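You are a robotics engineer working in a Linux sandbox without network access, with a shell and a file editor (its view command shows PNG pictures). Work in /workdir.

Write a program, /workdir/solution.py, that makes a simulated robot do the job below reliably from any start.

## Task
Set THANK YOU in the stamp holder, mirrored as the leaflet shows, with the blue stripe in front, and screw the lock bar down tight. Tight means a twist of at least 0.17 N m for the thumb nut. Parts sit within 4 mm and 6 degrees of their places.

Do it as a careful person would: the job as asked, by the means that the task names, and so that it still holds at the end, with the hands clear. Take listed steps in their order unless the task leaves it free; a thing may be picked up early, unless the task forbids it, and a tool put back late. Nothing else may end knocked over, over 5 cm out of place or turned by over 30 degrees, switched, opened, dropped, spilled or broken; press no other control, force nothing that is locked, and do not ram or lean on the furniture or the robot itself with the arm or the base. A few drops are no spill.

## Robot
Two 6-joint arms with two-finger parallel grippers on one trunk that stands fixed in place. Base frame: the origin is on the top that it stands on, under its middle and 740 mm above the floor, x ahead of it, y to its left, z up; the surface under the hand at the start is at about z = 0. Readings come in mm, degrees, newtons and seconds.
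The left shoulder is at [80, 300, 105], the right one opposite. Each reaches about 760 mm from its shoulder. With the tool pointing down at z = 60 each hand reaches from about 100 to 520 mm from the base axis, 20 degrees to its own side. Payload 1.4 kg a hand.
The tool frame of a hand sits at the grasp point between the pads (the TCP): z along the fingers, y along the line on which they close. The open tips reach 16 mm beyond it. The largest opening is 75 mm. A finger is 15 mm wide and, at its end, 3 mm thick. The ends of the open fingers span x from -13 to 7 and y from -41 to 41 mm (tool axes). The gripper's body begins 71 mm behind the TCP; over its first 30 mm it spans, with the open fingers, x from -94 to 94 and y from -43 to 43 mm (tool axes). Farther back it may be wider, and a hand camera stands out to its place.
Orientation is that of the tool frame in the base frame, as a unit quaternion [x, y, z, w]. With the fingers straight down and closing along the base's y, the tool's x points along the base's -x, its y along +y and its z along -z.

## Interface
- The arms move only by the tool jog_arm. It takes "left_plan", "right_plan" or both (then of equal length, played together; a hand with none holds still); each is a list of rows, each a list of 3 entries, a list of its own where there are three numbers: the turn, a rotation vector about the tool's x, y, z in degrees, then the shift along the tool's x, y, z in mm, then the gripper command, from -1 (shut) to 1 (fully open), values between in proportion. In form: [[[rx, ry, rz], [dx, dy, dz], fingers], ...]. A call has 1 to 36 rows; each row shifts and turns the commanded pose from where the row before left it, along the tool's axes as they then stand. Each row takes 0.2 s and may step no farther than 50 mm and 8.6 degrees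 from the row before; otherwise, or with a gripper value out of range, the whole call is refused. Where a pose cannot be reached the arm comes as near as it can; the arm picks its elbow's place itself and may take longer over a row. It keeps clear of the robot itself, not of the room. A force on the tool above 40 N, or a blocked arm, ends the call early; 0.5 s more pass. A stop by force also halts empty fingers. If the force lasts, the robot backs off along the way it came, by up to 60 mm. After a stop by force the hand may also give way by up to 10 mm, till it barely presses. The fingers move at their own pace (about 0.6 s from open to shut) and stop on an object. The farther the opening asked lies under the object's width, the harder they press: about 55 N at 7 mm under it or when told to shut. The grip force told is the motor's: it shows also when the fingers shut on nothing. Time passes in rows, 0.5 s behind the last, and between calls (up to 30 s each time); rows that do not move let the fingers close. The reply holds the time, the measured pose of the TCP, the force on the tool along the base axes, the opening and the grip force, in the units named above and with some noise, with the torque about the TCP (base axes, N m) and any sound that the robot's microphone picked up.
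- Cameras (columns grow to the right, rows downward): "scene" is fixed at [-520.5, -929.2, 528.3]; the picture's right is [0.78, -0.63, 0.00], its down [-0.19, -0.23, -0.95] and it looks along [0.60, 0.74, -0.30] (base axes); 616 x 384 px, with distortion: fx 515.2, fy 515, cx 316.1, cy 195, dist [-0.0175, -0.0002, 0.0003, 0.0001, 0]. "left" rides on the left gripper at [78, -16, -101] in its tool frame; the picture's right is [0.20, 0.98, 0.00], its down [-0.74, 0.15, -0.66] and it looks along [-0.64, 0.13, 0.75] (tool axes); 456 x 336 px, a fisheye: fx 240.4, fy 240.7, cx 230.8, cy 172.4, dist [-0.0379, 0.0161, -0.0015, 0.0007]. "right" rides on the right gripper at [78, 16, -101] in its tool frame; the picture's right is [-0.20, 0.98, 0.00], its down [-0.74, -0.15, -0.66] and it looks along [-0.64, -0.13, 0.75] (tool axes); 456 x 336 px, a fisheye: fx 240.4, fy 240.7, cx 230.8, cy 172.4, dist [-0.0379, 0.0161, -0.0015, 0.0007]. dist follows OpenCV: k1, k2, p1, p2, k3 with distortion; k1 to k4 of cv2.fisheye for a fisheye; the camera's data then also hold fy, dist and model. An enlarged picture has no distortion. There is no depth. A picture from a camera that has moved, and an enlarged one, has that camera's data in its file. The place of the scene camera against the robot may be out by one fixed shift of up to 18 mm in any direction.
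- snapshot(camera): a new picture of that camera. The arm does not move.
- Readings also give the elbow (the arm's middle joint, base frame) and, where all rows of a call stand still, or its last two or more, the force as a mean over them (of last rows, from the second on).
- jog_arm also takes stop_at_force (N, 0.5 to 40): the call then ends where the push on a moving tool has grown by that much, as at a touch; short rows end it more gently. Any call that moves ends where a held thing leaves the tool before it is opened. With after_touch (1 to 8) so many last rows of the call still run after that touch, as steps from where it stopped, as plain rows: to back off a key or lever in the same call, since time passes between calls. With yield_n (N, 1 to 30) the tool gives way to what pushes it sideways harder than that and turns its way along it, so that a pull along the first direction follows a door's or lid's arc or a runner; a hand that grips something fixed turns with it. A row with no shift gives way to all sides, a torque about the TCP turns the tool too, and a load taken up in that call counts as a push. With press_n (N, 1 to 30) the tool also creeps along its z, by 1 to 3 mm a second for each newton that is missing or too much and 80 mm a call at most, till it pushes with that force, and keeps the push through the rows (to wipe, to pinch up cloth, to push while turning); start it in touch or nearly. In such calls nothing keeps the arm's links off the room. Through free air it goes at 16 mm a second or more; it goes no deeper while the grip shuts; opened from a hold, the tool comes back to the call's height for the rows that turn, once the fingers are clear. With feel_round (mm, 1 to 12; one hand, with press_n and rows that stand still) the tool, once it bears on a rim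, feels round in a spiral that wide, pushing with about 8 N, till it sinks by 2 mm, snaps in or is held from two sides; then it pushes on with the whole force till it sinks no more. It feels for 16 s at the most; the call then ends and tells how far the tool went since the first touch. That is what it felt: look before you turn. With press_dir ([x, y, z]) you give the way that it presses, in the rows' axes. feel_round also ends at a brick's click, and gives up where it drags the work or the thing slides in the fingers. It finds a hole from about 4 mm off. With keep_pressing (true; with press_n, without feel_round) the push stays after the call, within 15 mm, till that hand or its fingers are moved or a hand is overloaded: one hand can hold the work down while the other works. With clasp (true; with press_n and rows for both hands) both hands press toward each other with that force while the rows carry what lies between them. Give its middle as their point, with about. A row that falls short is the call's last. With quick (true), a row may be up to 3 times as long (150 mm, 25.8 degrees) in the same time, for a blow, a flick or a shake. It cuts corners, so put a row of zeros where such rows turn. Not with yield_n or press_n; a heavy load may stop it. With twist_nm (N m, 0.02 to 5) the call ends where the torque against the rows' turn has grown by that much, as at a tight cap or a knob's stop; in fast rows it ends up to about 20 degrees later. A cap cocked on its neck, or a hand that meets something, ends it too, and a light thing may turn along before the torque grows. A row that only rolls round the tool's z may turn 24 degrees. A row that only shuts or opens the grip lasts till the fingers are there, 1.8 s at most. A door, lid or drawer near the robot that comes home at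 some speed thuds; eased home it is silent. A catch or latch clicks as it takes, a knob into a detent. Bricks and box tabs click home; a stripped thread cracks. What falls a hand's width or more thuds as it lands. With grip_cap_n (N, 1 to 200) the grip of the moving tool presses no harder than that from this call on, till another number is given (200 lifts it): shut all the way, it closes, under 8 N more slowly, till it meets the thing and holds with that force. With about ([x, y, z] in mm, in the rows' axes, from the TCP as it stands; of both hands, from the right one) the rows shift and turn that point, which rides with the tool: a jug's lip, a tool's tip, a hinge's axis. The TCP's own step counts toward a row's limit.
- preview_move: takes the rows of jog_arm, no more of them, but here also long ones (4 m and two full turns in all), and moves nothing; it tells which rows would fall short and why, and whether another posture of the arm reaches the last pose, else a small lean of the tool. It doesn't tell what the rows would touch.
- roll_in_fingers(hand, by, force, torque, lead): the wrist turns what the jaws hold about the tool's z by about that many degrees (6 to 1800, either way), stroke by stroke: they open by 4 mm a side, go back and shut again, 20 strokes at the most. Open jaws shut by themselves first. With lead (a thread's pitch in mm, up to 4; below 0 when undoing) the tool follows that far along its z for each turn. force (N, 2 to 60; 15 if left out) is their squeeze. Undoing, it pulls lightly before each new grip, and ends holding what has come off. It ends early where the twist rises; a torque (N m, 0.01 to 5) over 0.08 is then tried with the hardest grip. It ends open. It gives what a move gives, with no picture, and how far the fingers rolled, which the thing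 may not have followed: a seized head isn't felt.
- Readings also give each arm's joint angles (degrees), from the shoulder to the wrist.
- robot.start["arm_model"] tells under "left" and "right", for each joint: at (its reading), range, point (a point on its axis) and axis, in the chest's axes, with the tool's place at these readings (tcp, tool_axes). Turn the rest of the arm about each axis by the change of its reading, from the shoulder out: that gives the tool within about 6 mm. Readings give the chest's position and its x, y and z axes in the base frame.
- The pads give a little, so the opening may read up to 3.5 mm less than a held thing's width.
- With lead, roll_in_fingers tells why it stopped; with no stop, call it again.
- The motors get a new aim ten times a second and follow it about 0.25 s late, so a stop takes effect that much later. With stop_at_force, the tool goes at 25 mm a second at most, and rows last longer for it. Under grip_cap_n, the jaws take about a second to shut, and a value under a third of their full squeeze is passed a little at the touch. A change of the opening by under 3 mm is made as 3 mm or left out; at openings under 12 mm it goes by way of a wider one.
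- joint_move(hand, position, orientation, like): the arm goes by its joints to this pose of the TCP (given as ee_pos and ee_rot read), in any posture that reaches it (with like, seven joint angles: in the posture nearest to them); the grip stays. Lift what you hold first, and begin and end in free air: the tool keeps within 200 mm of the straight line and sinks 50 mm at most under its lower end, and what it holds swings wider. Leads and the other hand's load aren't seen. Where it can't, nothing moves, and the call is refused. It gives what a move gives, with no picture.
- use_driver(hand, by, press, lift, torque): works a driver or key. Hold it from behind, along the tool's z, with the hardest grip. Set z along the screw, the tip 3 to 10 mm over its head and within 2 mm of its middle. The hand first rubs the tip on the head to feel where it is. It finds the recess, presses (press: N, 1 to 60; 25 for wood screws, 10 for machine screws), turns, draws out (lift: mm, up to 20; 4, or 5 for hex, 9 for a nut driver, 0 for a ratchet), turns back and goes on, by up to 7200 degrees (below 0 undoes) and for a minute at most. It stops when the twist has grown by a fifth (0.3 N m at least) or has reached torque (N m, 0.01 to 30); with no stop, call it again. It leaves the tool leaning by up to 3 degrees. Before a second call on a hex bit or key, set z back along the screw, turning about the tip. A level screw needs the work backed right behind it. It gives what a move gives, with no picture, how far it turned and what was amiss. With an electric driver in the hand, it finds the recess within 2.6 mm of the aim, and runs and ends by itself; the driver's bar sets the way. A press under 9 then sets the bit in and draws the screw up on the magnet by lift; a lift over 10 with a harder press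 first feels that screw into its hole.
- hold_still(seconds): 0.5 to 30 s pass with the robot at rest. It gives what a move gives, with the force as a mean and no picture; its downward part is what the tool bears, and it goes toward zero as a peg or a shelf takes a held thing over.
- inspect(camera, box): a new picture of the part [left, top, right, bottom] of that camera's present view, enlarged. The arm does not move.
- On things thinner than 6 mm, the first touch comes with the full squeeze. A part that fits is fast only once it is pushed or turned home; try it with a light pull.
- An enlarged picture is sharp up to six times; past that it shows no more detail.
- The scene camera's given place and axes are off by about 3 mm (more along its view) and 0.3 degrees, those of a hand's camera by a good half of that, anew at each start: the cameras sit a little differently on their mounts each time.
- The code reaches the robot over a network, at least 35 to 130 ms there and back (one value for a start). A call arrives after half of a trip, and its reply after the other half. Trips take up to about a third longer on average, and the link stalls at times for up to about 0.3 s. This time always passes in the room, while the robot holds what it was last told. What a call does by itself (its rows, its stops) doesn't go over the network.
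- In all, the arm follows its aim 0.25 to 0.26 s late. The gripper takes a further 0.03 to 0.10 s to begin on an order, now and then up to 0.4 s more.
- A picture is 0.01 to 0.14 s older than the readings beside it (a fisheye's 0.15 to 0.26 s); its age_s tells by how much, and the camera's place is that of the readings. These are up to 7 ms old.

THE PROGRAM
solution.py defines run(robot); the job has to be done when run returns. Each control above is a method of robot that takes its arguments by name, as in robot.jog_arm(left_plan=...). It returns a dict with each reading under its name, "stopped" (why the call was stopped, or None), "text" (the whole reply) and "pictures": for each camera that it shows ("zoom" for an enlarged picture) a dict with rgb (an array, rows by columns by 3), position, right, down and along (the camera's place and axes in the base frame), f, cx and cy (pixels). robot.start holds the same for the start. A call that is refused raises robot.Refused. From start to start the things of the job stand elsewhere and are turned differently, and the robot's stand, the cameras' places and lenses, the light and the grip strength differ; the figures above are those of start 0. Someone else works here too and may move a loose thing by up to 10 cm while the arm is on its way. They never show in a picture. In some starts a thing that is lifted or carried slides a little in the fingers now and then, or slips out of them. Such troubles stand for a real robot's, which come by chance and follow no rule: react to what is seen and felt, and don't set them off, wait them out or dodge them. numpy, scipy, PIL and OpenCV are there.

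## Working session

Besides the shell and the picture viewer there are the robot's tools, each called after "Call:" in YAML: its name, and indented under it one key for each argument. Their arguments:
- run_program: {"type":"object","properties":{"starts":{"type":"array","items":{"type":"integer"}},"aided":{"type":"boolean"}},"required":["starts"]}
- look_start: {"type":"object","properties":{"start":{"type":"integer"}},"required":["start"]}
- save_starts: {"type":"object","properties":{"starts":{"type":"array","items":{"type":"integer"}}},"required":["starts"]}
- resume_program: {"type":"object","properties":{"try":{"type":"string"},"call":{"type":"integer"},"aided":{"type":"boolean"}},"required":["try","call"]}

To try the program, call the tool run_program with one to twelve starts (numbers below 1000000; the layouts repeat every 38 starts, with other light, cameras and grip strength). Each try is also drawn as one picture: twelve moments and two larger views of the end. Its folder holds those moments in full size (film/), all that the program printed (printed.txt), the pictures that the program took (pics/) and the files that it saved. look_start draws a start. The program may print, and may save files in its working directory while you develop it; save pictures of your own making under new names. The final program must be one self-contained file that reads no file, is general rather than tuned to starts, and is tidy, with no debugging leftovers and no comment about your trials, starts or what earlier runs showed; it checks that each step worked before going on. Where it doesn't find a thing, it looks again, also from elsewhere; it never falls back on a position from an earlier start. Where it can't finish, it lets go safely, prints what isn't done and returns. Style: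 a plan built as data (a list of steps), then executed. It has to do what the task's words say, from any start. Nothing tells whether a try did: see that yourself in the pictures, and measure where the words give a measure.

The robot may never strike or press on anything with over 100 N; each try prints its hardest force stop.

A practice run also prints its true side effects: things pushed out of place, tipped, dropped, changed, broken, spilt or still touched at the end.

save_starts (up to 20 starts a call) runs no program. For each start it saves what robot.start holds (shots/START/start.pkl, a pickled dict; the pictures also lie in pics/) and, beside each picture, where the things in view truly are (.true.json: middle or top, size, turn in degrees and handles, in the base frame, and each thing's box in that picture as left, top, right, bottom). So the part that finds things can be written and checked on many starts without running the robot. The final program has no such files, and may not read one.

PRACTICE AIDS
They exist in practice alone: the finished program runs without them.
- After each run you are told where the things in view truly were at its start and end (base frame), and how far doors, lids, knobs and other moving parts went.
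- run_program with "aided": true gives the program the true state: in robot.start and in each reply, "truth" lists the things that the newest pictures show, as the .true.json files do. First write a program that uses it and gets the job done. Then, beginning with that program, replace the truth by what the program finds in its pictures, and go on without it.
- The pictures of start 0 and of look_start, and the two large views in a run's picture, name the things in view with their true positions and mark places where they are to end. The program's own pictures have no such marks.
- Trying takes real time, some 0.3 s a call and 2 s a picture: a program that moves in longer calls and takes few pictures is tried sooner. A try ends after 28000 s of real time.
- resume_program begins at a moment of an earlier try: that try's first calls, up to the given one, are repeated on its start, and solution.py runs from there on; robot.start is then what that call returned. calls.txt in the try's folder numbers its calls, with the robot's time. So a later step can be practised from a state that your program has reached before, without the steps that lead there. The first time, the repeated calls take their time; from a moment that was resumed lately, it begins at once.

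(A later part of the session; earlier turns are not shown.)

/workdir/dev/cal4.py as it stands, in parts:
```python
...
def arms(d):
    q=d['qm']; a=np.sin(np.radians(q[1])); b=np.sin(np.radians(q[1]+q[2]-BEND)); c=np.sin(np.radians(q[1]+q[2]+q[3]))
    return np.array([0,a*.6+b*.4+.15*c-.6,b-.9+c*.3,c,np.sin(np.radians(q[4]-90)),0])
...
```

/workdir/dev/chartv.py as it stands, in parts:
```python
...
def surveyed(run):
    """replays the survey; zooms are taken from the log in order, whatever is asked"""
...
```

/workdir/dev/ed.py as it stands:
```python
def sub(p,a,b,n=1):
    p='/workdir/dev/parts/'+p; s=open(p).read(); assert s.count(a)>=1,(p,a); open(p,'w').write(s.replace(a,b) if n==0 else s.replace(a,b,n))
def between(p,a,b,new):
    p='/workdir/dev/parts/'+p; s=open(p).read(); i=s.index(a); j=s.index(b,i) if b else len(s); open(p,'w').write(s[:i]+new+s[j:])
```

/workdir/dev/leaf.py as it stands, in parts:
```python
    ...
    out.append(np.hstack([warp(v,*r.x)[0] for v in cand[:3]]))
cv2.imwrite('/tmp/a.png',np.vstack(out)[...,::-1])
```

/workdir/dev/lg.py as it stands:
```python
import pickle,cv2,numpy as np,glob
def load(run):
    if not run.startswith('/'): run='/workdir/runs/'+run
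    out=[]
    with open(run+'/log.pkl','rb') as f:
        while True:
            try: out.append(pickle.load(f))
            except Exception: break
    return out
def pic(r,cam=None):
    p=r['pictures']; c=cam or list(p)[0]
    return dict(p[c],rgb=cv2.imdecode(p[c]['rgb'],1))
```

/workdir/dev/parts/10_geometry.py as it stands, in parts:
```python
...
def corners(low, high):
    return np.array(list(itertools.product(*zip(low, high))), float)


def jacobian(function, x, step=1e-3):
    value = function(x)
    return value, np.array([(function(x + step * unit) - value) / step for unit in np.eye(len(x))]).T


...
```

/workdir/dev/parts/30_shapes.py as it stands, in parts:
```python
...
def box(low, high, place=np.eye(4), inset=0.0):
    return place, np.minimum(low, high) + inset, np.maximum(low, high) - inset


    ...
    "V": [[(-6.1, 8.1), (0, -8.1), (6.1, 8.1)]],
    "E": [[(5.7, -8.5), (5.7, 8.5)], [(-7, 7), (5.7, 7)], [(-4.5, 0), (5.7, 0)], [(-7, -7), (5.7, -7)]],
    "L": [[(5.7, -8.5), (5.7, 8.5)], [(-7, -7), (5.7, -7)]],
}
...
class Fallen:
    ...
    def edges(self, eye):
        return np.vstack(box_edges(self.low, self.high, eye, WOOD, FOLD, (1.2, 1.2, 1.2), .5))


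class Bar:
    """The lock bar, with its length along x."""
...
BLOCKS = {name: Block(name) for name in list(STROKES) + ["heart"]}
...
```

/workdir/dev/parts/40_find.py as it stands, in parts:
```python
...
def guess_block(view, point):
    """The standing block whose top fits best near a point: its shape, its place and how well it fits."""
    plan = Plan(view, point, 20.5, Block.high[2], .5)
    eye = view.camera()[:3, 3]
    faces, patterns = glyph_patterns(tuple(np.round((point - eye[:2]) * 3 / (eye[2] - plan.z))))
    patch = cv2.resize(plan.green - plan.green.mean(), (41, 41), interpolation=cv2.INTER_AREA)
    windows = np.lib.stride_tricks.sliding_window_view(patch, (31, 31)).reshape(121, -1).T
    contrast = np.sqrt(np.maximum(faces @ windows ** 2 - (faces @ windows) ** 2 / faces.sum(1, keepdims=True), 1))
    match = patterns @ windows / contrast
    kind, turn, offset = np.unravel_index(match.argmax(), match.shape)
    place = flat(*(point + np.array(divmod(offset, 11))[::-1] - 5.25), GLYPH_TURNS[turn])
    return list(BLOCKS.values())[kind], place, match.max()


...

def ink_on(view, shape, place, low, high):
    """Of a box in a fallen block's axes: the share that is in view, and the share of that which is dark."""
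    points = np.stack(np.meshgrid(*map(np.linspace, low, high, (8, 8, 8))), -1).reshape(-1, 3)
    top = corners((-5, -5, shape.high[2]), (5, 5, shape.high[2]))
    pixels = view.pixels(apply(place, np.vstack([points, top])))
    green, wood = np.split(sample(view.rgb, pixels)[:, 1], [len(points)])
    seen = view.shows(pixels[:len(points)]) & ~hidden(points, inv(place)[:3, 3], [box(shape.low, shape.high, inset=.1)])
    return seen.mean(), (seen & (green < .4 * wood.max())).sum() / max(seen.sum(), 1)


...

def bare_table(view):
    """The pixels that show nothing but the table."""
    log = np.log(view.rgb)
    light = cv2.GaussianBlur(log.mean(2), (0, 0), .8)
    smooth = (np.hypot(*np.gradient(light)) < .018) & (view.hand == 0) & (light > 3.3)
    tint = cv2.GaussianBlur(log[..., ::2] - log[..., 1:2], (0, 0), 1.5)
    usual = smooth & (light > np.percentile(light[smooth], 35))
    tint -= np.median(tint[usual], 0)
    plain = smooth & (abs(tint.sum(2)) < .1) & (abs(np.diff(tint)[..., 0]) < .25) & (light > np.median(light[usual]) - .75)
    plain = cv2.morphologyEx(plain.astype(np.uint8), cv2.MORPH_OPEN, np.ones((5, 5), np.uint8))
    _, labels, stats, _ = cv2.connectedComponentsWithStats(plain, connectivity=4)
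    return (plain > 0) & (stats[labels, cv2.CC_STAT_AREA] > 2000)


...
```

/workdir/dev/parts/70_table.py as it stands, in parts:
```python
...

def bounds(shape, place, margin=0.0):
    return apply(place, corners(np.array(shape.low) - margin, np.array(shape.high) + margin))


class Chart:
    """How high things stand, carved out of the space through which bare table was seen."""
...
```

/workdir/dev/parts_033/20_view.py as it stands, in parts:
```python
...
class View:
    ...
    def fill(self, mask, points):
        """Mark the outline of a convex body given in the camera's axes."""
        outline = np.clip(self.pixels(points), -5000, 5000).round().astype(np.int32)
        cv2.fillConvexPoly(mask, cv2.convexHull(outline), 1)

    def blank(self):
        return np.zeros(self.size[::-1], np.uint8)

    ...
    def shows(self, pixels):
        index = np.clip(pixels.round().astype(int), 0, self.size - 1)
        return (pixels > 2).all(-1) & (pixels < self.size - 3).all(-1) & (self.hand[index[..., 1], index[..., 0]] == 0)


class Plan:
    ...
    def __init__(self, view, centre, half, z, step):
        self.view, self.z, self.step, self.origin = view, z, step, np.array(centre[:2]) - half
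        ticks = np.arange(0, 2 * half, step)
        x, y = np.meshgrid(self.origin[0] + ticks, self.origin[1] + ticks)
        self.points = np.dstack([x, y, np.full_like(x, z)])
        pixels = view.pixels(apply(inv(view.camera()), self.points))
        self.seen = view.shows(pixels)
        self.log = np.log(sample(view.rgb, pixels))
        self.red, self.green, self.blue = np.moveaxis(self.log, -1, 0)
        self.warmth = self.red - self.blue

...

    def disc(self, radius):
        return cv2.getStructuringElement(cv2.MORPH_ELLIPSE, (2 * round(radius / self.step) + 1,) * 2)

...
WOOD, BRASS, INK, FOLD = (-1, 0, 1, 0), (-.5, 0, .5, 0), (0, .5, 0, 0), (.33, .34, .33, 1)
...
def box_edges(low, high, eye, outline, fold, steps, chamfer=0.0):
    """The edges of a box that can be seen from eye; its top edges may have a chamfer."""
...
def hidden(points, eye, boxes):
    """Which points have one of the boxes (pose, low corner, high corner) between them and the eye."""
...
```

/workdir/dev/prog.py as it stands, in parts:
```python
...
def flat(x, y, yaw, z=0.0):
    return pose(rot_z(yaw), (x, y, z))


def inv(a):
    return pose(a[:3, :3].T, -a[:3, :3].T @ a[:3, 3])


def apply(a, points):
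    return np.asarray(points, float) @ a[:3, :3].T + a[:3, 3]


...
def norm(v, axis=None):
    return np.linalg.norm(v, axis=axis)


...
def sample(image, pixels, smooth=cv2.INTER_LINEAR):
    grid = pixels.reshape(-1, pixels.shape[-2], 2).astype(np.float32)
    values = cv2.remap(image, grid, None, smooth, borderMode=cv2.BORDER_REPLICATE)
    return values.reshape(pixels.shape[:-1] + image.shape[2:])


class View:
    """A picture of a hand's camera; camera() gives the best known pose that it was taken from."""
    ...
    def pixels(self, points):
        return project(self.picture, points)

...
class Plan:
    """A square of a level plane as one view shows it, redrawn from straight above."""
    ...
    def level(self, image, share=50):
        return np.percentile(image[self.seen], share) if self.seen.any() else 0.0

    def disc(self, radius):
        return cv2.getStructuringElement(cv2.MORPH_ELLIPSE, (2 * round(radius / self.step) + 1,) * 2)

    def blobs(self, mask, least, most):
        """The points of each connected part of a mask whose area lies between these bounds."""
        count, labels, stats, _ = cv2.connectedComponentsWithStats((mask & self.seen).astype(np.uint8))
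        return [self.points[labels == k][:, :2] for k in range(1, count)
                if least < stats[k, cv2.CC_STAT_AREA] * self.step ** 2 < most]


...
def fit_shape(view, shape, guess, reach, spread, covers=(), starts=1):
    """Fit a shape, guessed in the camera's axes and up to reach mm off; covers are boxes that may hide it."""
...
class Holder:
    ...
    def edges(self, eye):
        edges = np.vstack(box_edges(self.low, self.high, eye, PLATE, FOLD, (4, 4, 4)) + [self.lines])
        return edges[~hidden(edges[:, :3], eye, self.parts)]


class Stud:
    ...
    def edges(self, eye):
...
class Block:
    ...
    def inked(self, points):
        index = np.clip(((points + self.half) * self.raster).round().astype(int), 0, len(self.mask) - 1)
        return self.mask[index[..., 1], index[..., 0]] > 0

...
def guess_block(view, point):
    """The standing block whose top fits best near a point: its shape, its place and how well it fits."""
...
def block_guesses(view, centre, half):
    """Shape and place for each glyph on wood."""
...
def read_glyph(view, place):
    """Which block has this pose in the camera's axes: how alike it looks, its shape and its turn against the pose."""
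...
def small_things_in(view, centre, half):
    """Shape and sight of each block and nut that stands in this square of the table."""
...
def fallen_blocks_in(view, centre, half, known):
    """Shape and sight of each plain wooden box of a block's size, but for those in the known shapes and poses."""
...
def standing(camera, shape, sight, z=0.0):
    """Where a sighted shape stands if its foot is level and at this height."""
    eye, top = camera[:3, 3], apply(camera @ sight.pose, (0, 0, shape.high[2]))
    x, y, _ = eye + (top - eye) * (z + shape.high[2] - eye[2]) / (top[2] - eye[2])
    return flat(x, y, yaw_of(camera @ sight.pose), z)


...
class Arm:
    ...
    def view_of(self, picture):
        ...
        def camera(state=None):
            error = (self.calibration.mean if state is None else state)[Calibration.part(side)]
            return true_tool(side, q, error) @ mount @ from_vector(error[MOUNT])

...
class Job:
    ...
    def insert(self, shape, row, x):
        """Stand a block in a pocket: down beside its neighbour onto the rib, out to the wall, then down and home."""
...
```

```bash
cd /workdir && cat > dev/fallset.py <<'E'
"""collects (view, truth block) cases from aided runs -> /tmp/fall.pkl"""
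import sys; sys.path.insert(0,'/workdir/dev')
from chartv import *
cases=[]
for run in sys.argv[2:]:
    j,V,low=surveyed(run); L=load(run); arms={a.name:a for a in j.arms}; w={}
    pickle.dump((j.calibration.mean,[(v.picture,v.camera(),v.tool,v.width) for v in V],[(getattr(s,'name','holder'),p) for s,p in low]),open(f'/tmp/sv_{run}.pkl','wb'))
    for i,(n,k,r,_) in enumerate(L):
        for a in arms:
            if a+'_gripper_width' in r: arms[a].width=r[a+'_gripper_width']
        if n!='inspect' or i<100: continue
        a=arms[k['camera']]; a.aim=None; v=a.view_of(pic(r)); T=[]
        for t in r.get('truth') or []:
            if 'block' in t['name'] and 'centre' in t and t['centre'][2]<19:
                c=P.apply(P.inv(v.camera()),t['centre']); px=v.pixels(c[None])[0]
                if c[2]>30 and (px>25).all() and (px<430).all() and v.f/c[2]>.6: T.append(t)
        if T: cases.append((run,i,r['pictures']['zoom'],v.camera(),v.tool,v.width,T))
pickle.dump(cases,open(sys.argv[1],'wb')); print(len(cases))
E
(python dev/fallset.py /tmp/fall_a.pkl 036_start2 036_start4 036_start7 & python dev/fallset.py /tmp/fall_b.pkl 036_start10 036_start9 036_start18; wait) 2>&1 | tail; python - <<'E'
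import pickle,collections
C=pickle.load(open('/tmp/fall_a.pkl','rb'))+pickle.load(open('/tmp/fall_b.pkl','rb'))
print(collections.Counter((round(t['centre'][2]),round(t.get('tilt',0)/10)*10) for c in C for t in c[6]))
print(C[0][6][0])
E
```

```text
618
375
Counter({(17, 0): 1890, (10, 90): 140, (12, 90): 48})
{'name': 'letter a block', 'centre': [392.0, -115.0, 17.0], 'size': [20.0, 24.0, 33.0], 'yaw': -168.0, 'tilt': 0, 'foot_top_z': [0.0, 33.0]}
```

```bash
cd /workdir && cat > dev/falltest.py <<'E'
import sys,pickle,time; sys.path.insert(0,'/workdir/dev')
import numpy as np,cv2,prog as P
cv2.setNumThreads(1)
C=pickle.load(open('/tmp/fall_a.pkl','rb'))+pickle.load(open('/tmp/fall_b.pkl','rb'))
def view(c): return P.View(dict(c[2],rgb=cv2.imdecode(c[2]['rgb'],1)),lambda:c[3],c[4],c[5])
def geo(c,t):
    l=P.apply(P.inv(c[3]),t['centre']); d=c[3][:3,3]-t['centre']
    return c[2]['f']/l[2],np.degrees(np.arcsin(d[2]/P.norm(d)))
rng=np.random.default_rng(0)
items=[(k,t) for k,c in enumerate(C) for t in c[6] if geo(c,t)[0]>.9 and (t['centre'][2]<15 or rng.random()<.25)]
def one(it):
    k,t=it; c=C[k]; v=view(c); ce=np.array(t['centre'][:2]); res,el=geo(c,t)
    near=lambda sh,s:P.norm(P.standing(c[3],sh,s)[:2,3]-ce)<24
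    S=[(sh,s) for sh,s in P.small_things_in(v,ce,45) if near(sh,s)]
    t0=time.process_time()
    F=[(sh,s) for sh,s in P.fallen_blocks_in(v,ce,45,[]) if near(sh,s)]
    return dict(k=k,t=t,res=res,el=el,S=[(sh.name,s.score) for sh,s in S],F=[(P.FALLEN.index(sh),s.score,P.standing(c[3],sh,s),(c[3]@s.pose)[2,3]) for sh,s in F],dt=time.process_time()-t0)
if __name__=='__main__':
    import multiprocessing as mp
    with mp.Pool(2) as p: R=p.map(one,items,4)
    pickle.dump(R,open('/tmp/fallres.pkl','wb'))
E
cat > dev/fallsum.py <<'E'
import pickle,numpy as np,collections
R=pickle.load(open('/tmp/fallres.pkl','rb'))
short=lambda n:n.lower().replace('letter ','').replace(' block','').split()[-1]
print(len(R),'cpu',np.mean([r['dt'] for r in R]))
for lo,hi in((.9,1.2),(1.2,1.6),(1.6,99)):
  for e0,e1 in((0,35),(35,50),(50,91)):
    c=collections.Counter()
    for r in R:
        if not(lo<=r['res']<hi and e0<=r['el']<e1): continue
        z=round(r['t']['centre'][2])
        if z>15:
            c['stand']+=1; c['read']+=any(n.lower()==short(r['t']['name']) for n,_ in r['S']); c['misread']+=any(n.lower()!=short(r['t']['name']) for n,_ in r['S']); c['falseF']+=bool(r['F'])
        else:
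            c['lying']+=1; c['L-asS']+=bool(r['S']); c['found']+=bool(r['F']); c['kind']+=any(f[0]==(z>11) for f in r['F'])
    print(lo,e0,dict(c))
E
time python dev/falltest.py && python dev/fallsum.py
```

```text
527 cpu 0.3161397961043644
0.9 0 {'stand': 10, 'read': 5, 'misread': 1, 'falseF': 4, 'lying': 3, 'L-asS': 0, 'found': 3, 'kind': 3}
0.9 35 {'stand': 13, 'read': 7, 'misread': 0, 'falseF': 6, 'lying': 13, 'L-asS': 0, 'found': 8, 'kind': 8}
0.9 50 {'lying': 25, 'L-asS': 0, 'found': 19, 'kind': 18, 'stand': 131, 'read': 75, 'misread': 0, 'falseF': 16}
1.2 0 {'stand': 3, 'read': 2, 'misread': 0, 'falseF': 2, 'lying': 1, 'L-asS': 0, 'found': 1, 'kind': 1}
1.2 35 {'stand': 17, 'read': 7, 'misread': 0, 'falseF': 5, 'lying': 3, 'L-asS': 0, 'found': 3, 'kind': 3}
1.2 50 {'stand': 68, 'read': 65, 'misread': 0, 'falseF': 9, 'lying': 10, 'L-asS': 0, 'found': 7, 'kind': 7}
1.6 0 {'lying': 8, 'L-asS': 0, 'found': 8, 'kind': 7, 'stand': 12, 'read': 2, 'misread': 0, 'falseF': 1}
1.6 35 {'lying': 15, 'L-asS': 0, 'found': 14, 'kind': 13, 'stand': 32, 'read': 25, 'misread': 0, 'falseF': 14}
1.6 50 {'lying': 77, 'L-asS': 0, 'found': 64, 'kind': 60, 'stand': 86, 'read': 73, 'misread': 0, 'falseF': 28}
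real	2m55.888s
user	5m46.380s
sys	0m0.393s
```

```bash
cd /workdir && cat > dev/fallsheet.py <<'E'
import sys; sys.path.insert(0,'/workdir/dev')
from falltest import *
R=pickle.load(open('/tmp/fallres.pkl','rb'))
short=lambda n:n.lower().replace('letter ','').replace(' block','').split()[-1]
sel={'lost':lambda r:r['t']['centre'][2]<15 and not any(f[0]==(r['t']['centre'][2]>11) for f in r['F']),
     'unread':lambda r:r['t']['centre'][2]>15 and not r['S'],
     'false':lambda r:r['t']['centre'][2]>15 and r['F']}
ims=[]
for name in sys.argv[1:]:
  for r in [r for r in R if r['res']>=1.2 and r['el']>35 and sel[name](r)][:30]:
    c=C[r['k']]; v=view(c); p=v.pixels(P.apply(P.inv(c[3]),r['t']['centre'])[None])[0]; h=int(45*r['res'])
    im=cv2.resize(cv2.getRectSubPix(v.picture['rgb'],(2*h,2*h),tuple(map(float,p))),(128,128))[...,::-1].copy()
    cv2.putText(im,'%s %d %.1f'%(c[0][9:],c[1],r['res']),(2,12),0,.4,(0,0,255),1); ims.append(im)
  while len(ims)%10: ims.append(ims[0]*0)
cv2.imwrite('/tmp/a.png',np.vstack([np.hstack(ims[i:i+10]) for i in range(0,len(ims),10)]))
E
python dev/fallsheet.py lost unread
```

```text
(no output)
```

View /tmp/a.png

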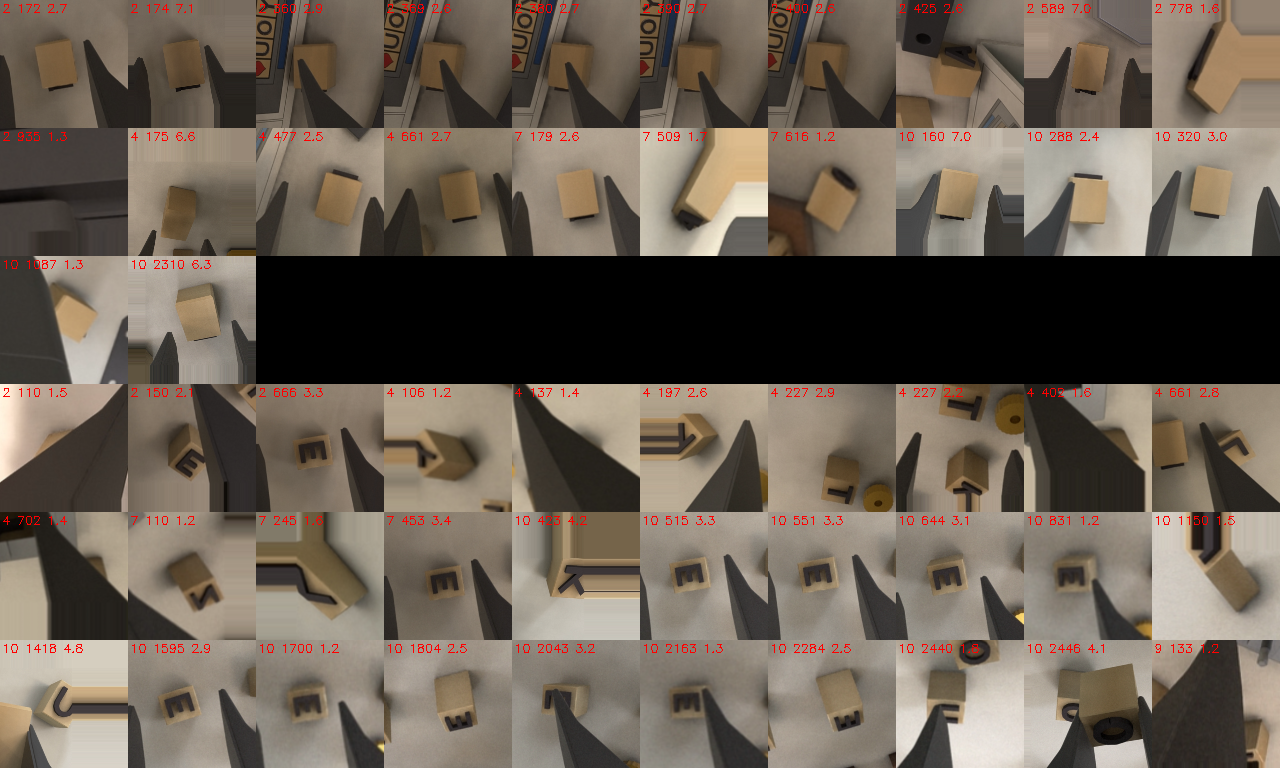

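```bash
cd /workdir && cat > /tmp/g.py <<'E'
import sys; sys.path.insert(0,'/workdir/dev')
from falltest import *
ims=[]
for nm in 'elv':
  L=[(geo(c,t)[0],c,t) for c in C for t in c[6] if t['name']==f'letter {nm} block' and geo(c,t)[1]>62]
  L.sort(key=lambda x:-min(x[0],3.5)); n=0
  for res,c,t in L:
    v=view(c); sh=P.BLOCKS[nm.upper()]
    s=P.fit_shape(v,sh,P.inv(c[3])@P.flat(*t['centre'][:2],t['yaw']),8,(2,2,5,5,5,5),starts=4)
    if s.shown<.95: continue
    g=np.dstack(np.meshgrid(np.arange(-14,14,.125),np.arange(14,-14,-.125),33.))
    im=P.sample(v.rgb,v.pixels(P.apply(s.pose,g)))[...,::-1]; im=np.clip(im*200/im.max(),0,255).astype(np.uint8).copy()
    cs=cv2.findContours(sh.inked(g[...,:2]).astype(np.uint8),cv2.RETR_LIST,cv2.CHAIN_APPROX_NONE)[0]; cv2.drawContours(im,cs,-1,(0,255,0),1)
    rd=P.read_glyph(v,s.pose); gs=P.guess_block(v,np.array(t['centre'][:2]))
    print(nm,c[0],c[1],'%.1f %.2f read %.2f %s guess %s %.2f'%(res,s.score,rd[0],rd[1] and rd[1].name,gs[0].name,gs[2]),[a.name for a,b in P.block_guesses(v,np.array(t['centre'][:2]),45)]); ims.append(im); n+=1
    if n==4: break
  while len(ims)%4: ims.append(ims[0]*0)
cv2.imwrite('/tmp/a.png',np.vstack([np.hstack(ims[i:i+4]) for i in range(0,len(ims),4)]))
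E
python /tmp/g.py
```

```text
e 036_start10 2333 7.1 0.27 read 0.17 E guess T 0.53 []
e 036_start7 453 3.4 0.54 read 0.89 E guess E 0.73 ['heart']
e 036_start2 666 3.3 0.57 read 0.91 E guess E 0.74 ['heart']
e 036_start10 1874 3.3 0.53 read 0.88 E guess heart 0.70 ['E', 'heart']
l 036_start10 2230 3.8 0.52 read 0.91 L guess T 0.79 ['L', 'heart']
l 036_start10 728 3.0 0.56 read 0.95 L guess T 0.79 ['L', 'heart']
l 036_start10 1739 3.0 0.58 read 0.93 L guess L 0.84 ['L', 'heart']
l 036_start10 2225 2.9 0.58 read 0.95 L guess T 0.79 ['L', 'heart']
v 036_start4 255 3.7 0.69 read 0.98 V guess K 0.64 ['V']
v 036_start2 733 3.3 0.66 read 0.97 V guess V 0.90 ['V', 'K']
v 036_start7 378 2.9 0.69 read 0.98 V guess V 0.88 ['V']
v 036_start10 433 2.9 0.66 read 0.98 V guess A 0.84 ['A']
```

View /tmp/a.png

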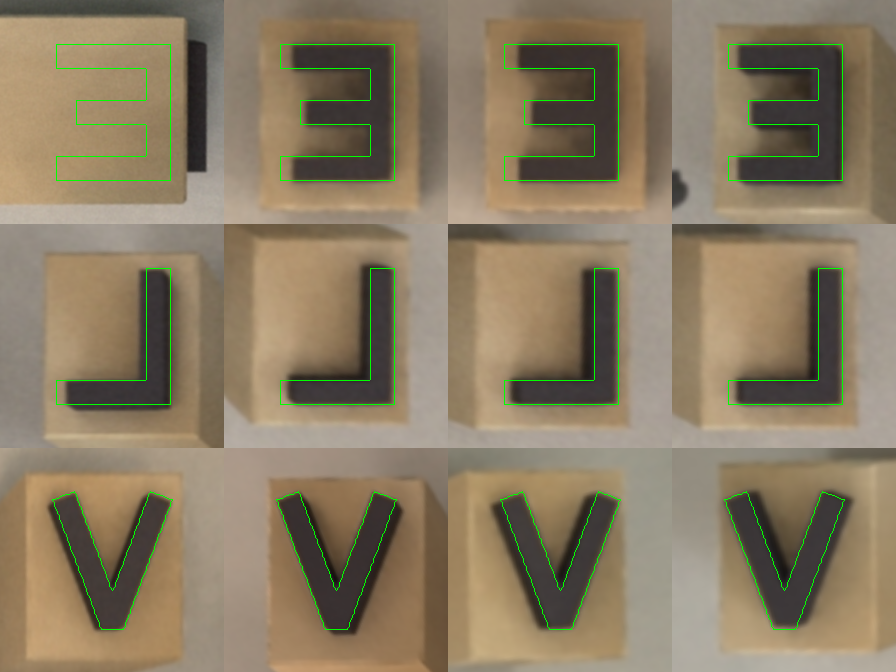

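```bash
cd /workdir && python - <<'E'
import sys; sys.path.insert(0,'dev')
from ed import *
sub('30_shapes.py','''    "E": [[(5.7, -8.5), (5.7, 8.5)], [(-7, 7), (5.7, 7)], [(-4.5, 0), (5.7, 0)], [(-7, -7), (5.7, -7)]],
    "L": [[(5.7, -8.5), (5.7, 8.5)], [(-7, -7), (5.7, -7)]],''','''    "E": [[(5.4, -8.5), (5.4, 8.5)], [(-5.6, 7), (5.4, 7)], [(-4.2, 0), (5.4, 0)], [(-5.6, -7), (5.4, -7)]],
    "L": [[(5.4, -8.5), (5.4, 8.5)], [(-5.8, -7), (5.4, -7)]],''')
sub('40_find.py','''    match = patterns @ windows / contrast
''','''    match = patterns @ windows / contrast
    if np.percentile(plan.red - plan.green, 97) < np.median(plan.red - plan.green) + .4:
        match[list(BLOCKS).index("heart")] = 0
''')
E
python dev/build.py; cat > /tmp/g2.py <<'E'
import sys; sys.path.insert(0,'/workdir/dev')
from falltest import *
np.set_printoptions(precision=1,suppress=True)
R=pickle.load(open('/tmp/fallres.pkl','rb'))
for r in [r for r in R if r['res']>=1.2 and r['el']>35 and r['t']['centre'][2]<15 and not any(f[0]==(r['t']['centre'][2]>11) for f in r['F'])]:
    c=C[r['k']]; v=view(c); ce=np.array(r['t']['centre'][:2]); o=[]
    plan=P.Plan(v,ce,45,14,1.); wood=plan.warmth>plan.level(plan.warmth)+.2
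    B=plan.blobs(cv2.morphologyEx(wood.astype(np.uint8),cv2.MORPH_OPEN,plan.disc(4))>0,100,9000)
    B=sorted(B,key=lambda b:P.norm(b.mean(0)-ce))[:1]
    for sh in P.FALLEN if B else ():
        s=max((P.fit_shape(v,sh,P.inv(c[3])@P.flat(*B[0].mean(0),y),7,(1,1,15,5,5,2)) for y in range(0,180,30)),key=lambda s:s.score*s.shown)
        x,y,z=sh.high
        o.append('%.2f/%.2f z%.0f ink%.2f'%(s.score,s.shown,(c[3]@s.pose)[2,3],P.ink_on(v,sh,s.pose,(3-x,3-y,z),(x-3,y-3,z))[1]))
    print(c[0][9:],c[1],int(r['t']['centre'][2]>11),[len(b) for b in B],o)
E
python /tmp/g2.py
```

```text
2 172 0 [769] ['0.48/1.00 z-0 ink0.00', '0.51/1.00 z-0 ink0.00', '0.46/1.00 z2 ink0.00']
2 174 0 [723] ['0.51/0.69 z-3 ink0.00', '0.31/1.00 z-2 ink0.00', '0.20/1.00 z-0 ink0.00']
2 360 0 [348] ['0.45/0.56 z2 ink0.00', '0.43/0.53 z-0 ink0.00', '0.44/0.59 z-1 ink0.00']
2 369 0 [502] ['0.48/0.64 z0 ink0.00', '0.42/0.60 z-2 ink0.00', '0.34/0.66 z2 ink0.00']
2 380 0 [492] ['0.45/0.67 z-1 ink0.00', '0.42/0.62 z-1 ink0.00', '0.41/0.65 z-0 ink0.00']
2 390 0 [679] ['0.41/0.76 z0 ink0.00', '0.35/0.73 z-2 ink0.00', '0.35/0.69 z-2 ink0.00']
2 400 0 [498] ['0.45/0.64 z0 ink0.00', '0.41/0.62 z-1 ink0.00', '0.33/0.67 z0 ink0.00']
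2 425 0 [1148] ['0.41/1.00 z2 ink0.00', '0.34/1.00 z-4 ink0.00', '0.18/1.00 z-2 ink0.00']
2 589 1 [658] ['0.59/0.48 z5 ink0.00', '0.55/0.57 z1 ink0.00', '0.43/0.67 z-0 ink0.00']
2 778 0 [758] ['0.49/0.69 z-1 ink0.00', '0.35/0.90 z-2 ink0.00', '0.35/0.82 z-2 ink0.00']
2 935 0 [] []
4 175 1 [1338] ['0.37/1.00 z-4 ink0.00', '0.37/1.00 z1 ink0.00', '0.49/1.00 z-0 ink0.00']
4 477 0 [772] ['0.48/0.81 z0 ink0.00', '0.42/1.00 z0 ink0.00', '0.34/1.00 z0 ink0.00']
4 661 0 [775] ['0.49/1.00 z-0 ink0.00', '0.49/1.00 z1 ink0.00', '0.45/1.00 z1 ink0.00']
7 179 0 [757] ['0.49/1.00 z3 ink0.00', '0.50/1.00 z-0 ink0.00', '0.43/1.00 z-1 ink0.00']
7 509 0 [769] ['0.49/0.69 z2 ink0.00', '0.36/0.77 z-1 ink0.00', '0.35/0.83 z-3 ink0.00']
7 616 0 [792] ['0.41/1.00 z-1 ink0.00', '0.37/1.00 z3 ink0.00', '0.42/1.00 z2 ink0.00']
10 160 0 [719] ['0.60/0.59 z1 ink0.00', '0.35/1.00 z0 ink0.00', '0.23/1.00 z0 ink0.00']
10 288 0 [638] ['0.67/0.49 z-1 ink0.00', '0.54/0.61 z-4 ink0.00', '0.54/0.49 z-0 ink0.00']
10 320 0 [751] ['0.50/1.00 z-2 ink0.00', '0.50/1.00 z0 ink0.00', '0.42/1.00 z3 ink0.00']
10 1087 0 [] []
10 2310 0 [960] ['0.43/1.00 z-1 ink0.00', '0.31/1.00 z-1 ink0.00', '0.36/1.00 z5 ink0.00']
```

```bash
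cd /workdir && cat > /tmp/g3.py <<'E'
import sys; sys.path.insert(0,'/workdir/dev')
from falltest import *
np.set_printoptions(precision=1,suppress=True)
ims=[]
for run,i in (('2',172),('7',179),('10',320),('4',661),('4',175),('10',2310)):
    c=[c for c in C if c[0]=='036_start'+run and c[1]==i][0]; t=[t for t in c[6] if t['centre'][2]<15][0]
    v=view(c); ce=np.array(t['centre'][:2]); res=geo(c,t)[0]; row=[]
    plan=P.Plan(v,ce,45,14,1.); wood=plan.warmth>plan.level(plan.warmth)+.2
    B=sorted(plan.blobs(cv2.morphologyEx(wood.astype(np.uint8),cv2.MORPH_OPEN,plan.disc(4))>0,100,9000),key=lambda b:P.norm(b.mean(0)-ce))
    for sh in P.FALLEN[:2]:
        s=max((P.fit_shape(v,sh,P.inv(c[3])@P.flat(*B[0].mean(0),y),7,(1,1,15,5,5,2)) for y in range(0,180,30)),key=lambda s:s.score*s.shown)
        k=3; im=cv2.resize(v.picture['rgb'],None,fx=k,fy=k)[...,::-1].copy()
        for p in v.pixels(P.apply(s.pose,sh.edges(P.inv(s.pose)[:3,3])[:,:3])): cv2.circle(im,tuple(((p+.5)*k).astype(int)),max(1,int(res/1.5)),(0,255,0),-1)
        p=v.pixels(P.apply(P.inv(c[3]),t['centre'])[None])[0]*k; h=int(30*res*k)
        row.append(cv2.resize(cv2.getRectSubPix(im,(2*h,2*h),tuple(map(float,p))),(210,210),interpolation=cv2.INTER_AREA))
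    ims.append(np.vstack(row))
cv2.imwrite('/tmp/a.png',np.hstack(ims))
E
python /tmp/g3.py
```

```text
(no output)
```

View /tmp/a.png

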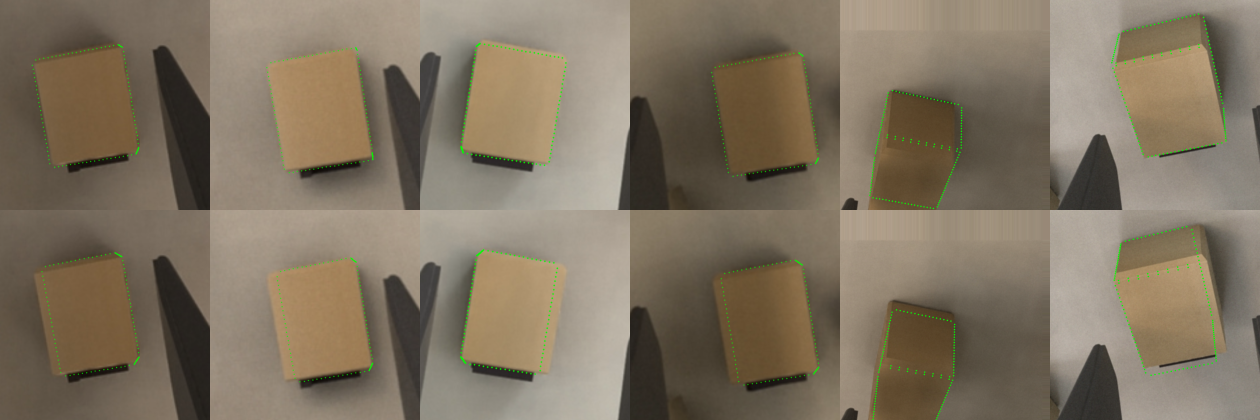

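```bash
cd /workdir && python - <<'E'
import sys; sys.path.insert(0,'dev')
from ed import *
sub('30_shapes.py','''        return np.vstack(box_edges(self.low, self.high, eye, WOOD, FOLD, (1.2, 1.2, 1.2), .5))


class Bar''','''        return np.vstack(box_edges(self.low, self.high, eye, WOOD, FOLD, (1.2, 1.2, 5), .5))


class Bar''')
between('40_find.py','def ink_on','def bare_table','''def shades_in(view, shape, place, low, high):
    """The brightness at points of a box in a fallen block's axes, as far as they can be seen."""
    points = np.stack(np.meshgrid(*map(np.linspace, low, high, (8, 8, 8))), -1).reshape(-1, 3)
    pixels = view.pixels(apply(place, points))
    seen = view.shows(pixels) & ~hidden(points, inv(place)[:3, 3], [box(shape.low, shape.high, inset=.1)])
    return sample(view.rgb, pixels)[seen, 1]


def fallen_blocks_in(view, centre, half, known):
    """Shape and sight of each plain wooden box of a block's size, but for those in the known shapes and poses."""
    plan, to_camera = Plan(view, centre, half, 14, 1.0), inv(view.camera())
    wood = (plan.warmth > plan.level(plan.warmth) + .2) & ~plan.covered_by(known)
    found = []
    for points in plan.blobs(cv2.morphologyEx(wood.astype(np.uint8), cv2.MORPH_OPEN, plan.disc(4)) > 0, 400, 2200)[:4]:
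        fits = [(shape, fit_shape(view, shape, to_camera @ flat(*points.mean(0), yaw), 7, (1, 1, 15, 5, 5, 2)))
                for shape in FALLEN for yaw in range(0, 180, 30)]
        shape, sight = max(fits, key=lambda fit: fit[1].score * np.sqrt(fit[1].shown))
        x, y, z = shape.high
        top = shades_in(view, shape, sight.pose, (2 - x, 2 - y, z), (x - 2, y - 2, z))
        if sight.score > .42 and sight.shown > .55 and len(top) > 300 and np.percentile(top, 6) > .65 * np.percentile(top, 90):
            end = max((sight.pose, sight.pose @ flat(0, 0, 180)), key=lambda end: (
                (shades_in(view, shape, end, (x + .3, 3 - y, 3), (x + 2.7, y - 3, z - 3)) < .5 * np.median(top)) - .15).sum())
            found.append((shape, fit_shape(view, shape, end, 2, (2, 2, 3, 2, 2, 2))))
    return found


''')
sub('20_view.py','''    def disc(self, radius):''','''    def covered_by(self, things):
        """Where the view shows one of these things, each given by its shape and its pose in the camera's axes."""
        mask = self.view.blank()
        for shape, place in things:
            if place[2, 3] > 20:
                self.view.fill(mask, bounds(shape, place, 4))
        return sample(mask, self.pixels) > 0

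    def disc(self, radius):''')
sub('20_view.py','''        pixels = view.pixels(apply(inv(view.camera()), self.points))
        self.seen = view.shows(pixels)
        self.log = np.log(sample(view.rgb, pixels))
        self.red, self.green, self.blue = np.moveaxis(self.log, -1, 0)''','''        self.pixels = view.pixels(apply(inv(view.camera()), self.points))
        self.seen = view.shows(self.pixels)
        self.red, self.green, self.blue = np.moveaxis(np.log(sample(view.rgb, self.pixels)), -1, 0)''')
sub('70_table.py','''def bounds(shape, place, margin=0.0):
    return apply(place, corners(np.array(shape.low) - margin, np.array(shape.high) + margin))


''','')
sub('10_geometry.py','''def jacobian(''','''def bounds(shape, place, margin=0.0):
    return apply(place, corners(np.array(shape.low) - margin, np.array(shape.high) + margin))


def jacobian(''')
E
grep -n "\.log\b" dev/parts/*.py | grep -v np.log; python dev/build.py; python dev/falltest.py && python dev/fallsum.py && python dev/fallsheet.py lost false
```

```text
527 cpu 0.2427331751612904
0.9 0 {'stand': 10, 'read': 5, 'misread': 1, 'falseF': 1, 'lying': 3, 'L-asS': 0, 'found': 3, 'kind': 3}
0.9 35 {'stand': 13, 'read': 8, 'misread': 0, 'falseF': 0, 'lying': 13, 'L-asS': 0, 'found': 8, 'kind': 8}
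0.9 50 {'lying': 25, 'L-asS': 0, 'found': 17, 'kind': 17, 'stand': 131, 'read': 122, 'misread': 0, 'falseF': 0}
1.2 0 {'stand': 3, 'read': 2, 'misread': 0, 'falseF': 0, 'lying': 1, 'L-asS': 0, 'found': 1, 'kind': 1}
1.2 35 {'stand': 17, 'read': 7, 'misread': 0, 'falseF': 0, 'lying': 3, 'L-asS': 0, 'found': 3, 'kind': 3}
1.2 50 {'stand': 68, 'read': 67, 'misread': 0, 'falseF': 0, 'lying': 10, 'L-asS': 0, 'found': 7, 'kind': 7}
1.6 0 {'lying': 8, 'L-asS': 0, 'found': 8, 'kind': 7, 'stand': 12, 'read': 3, 'misread': 0, 'falseF': 1}
1.6 35 {'lying': 15, 'L-asS': 0, 'found': 13, 'kind': 13, 'stand': 32, 'read': 28, 'misread': 0, 'falseF': 0}
1.6 50 {'lying': 77, 'L-asS': 0, 'found': 69, 'kind': 69, 'stand': 86, 'read': 79, 'misread': 0, 'falseF': 0}
```

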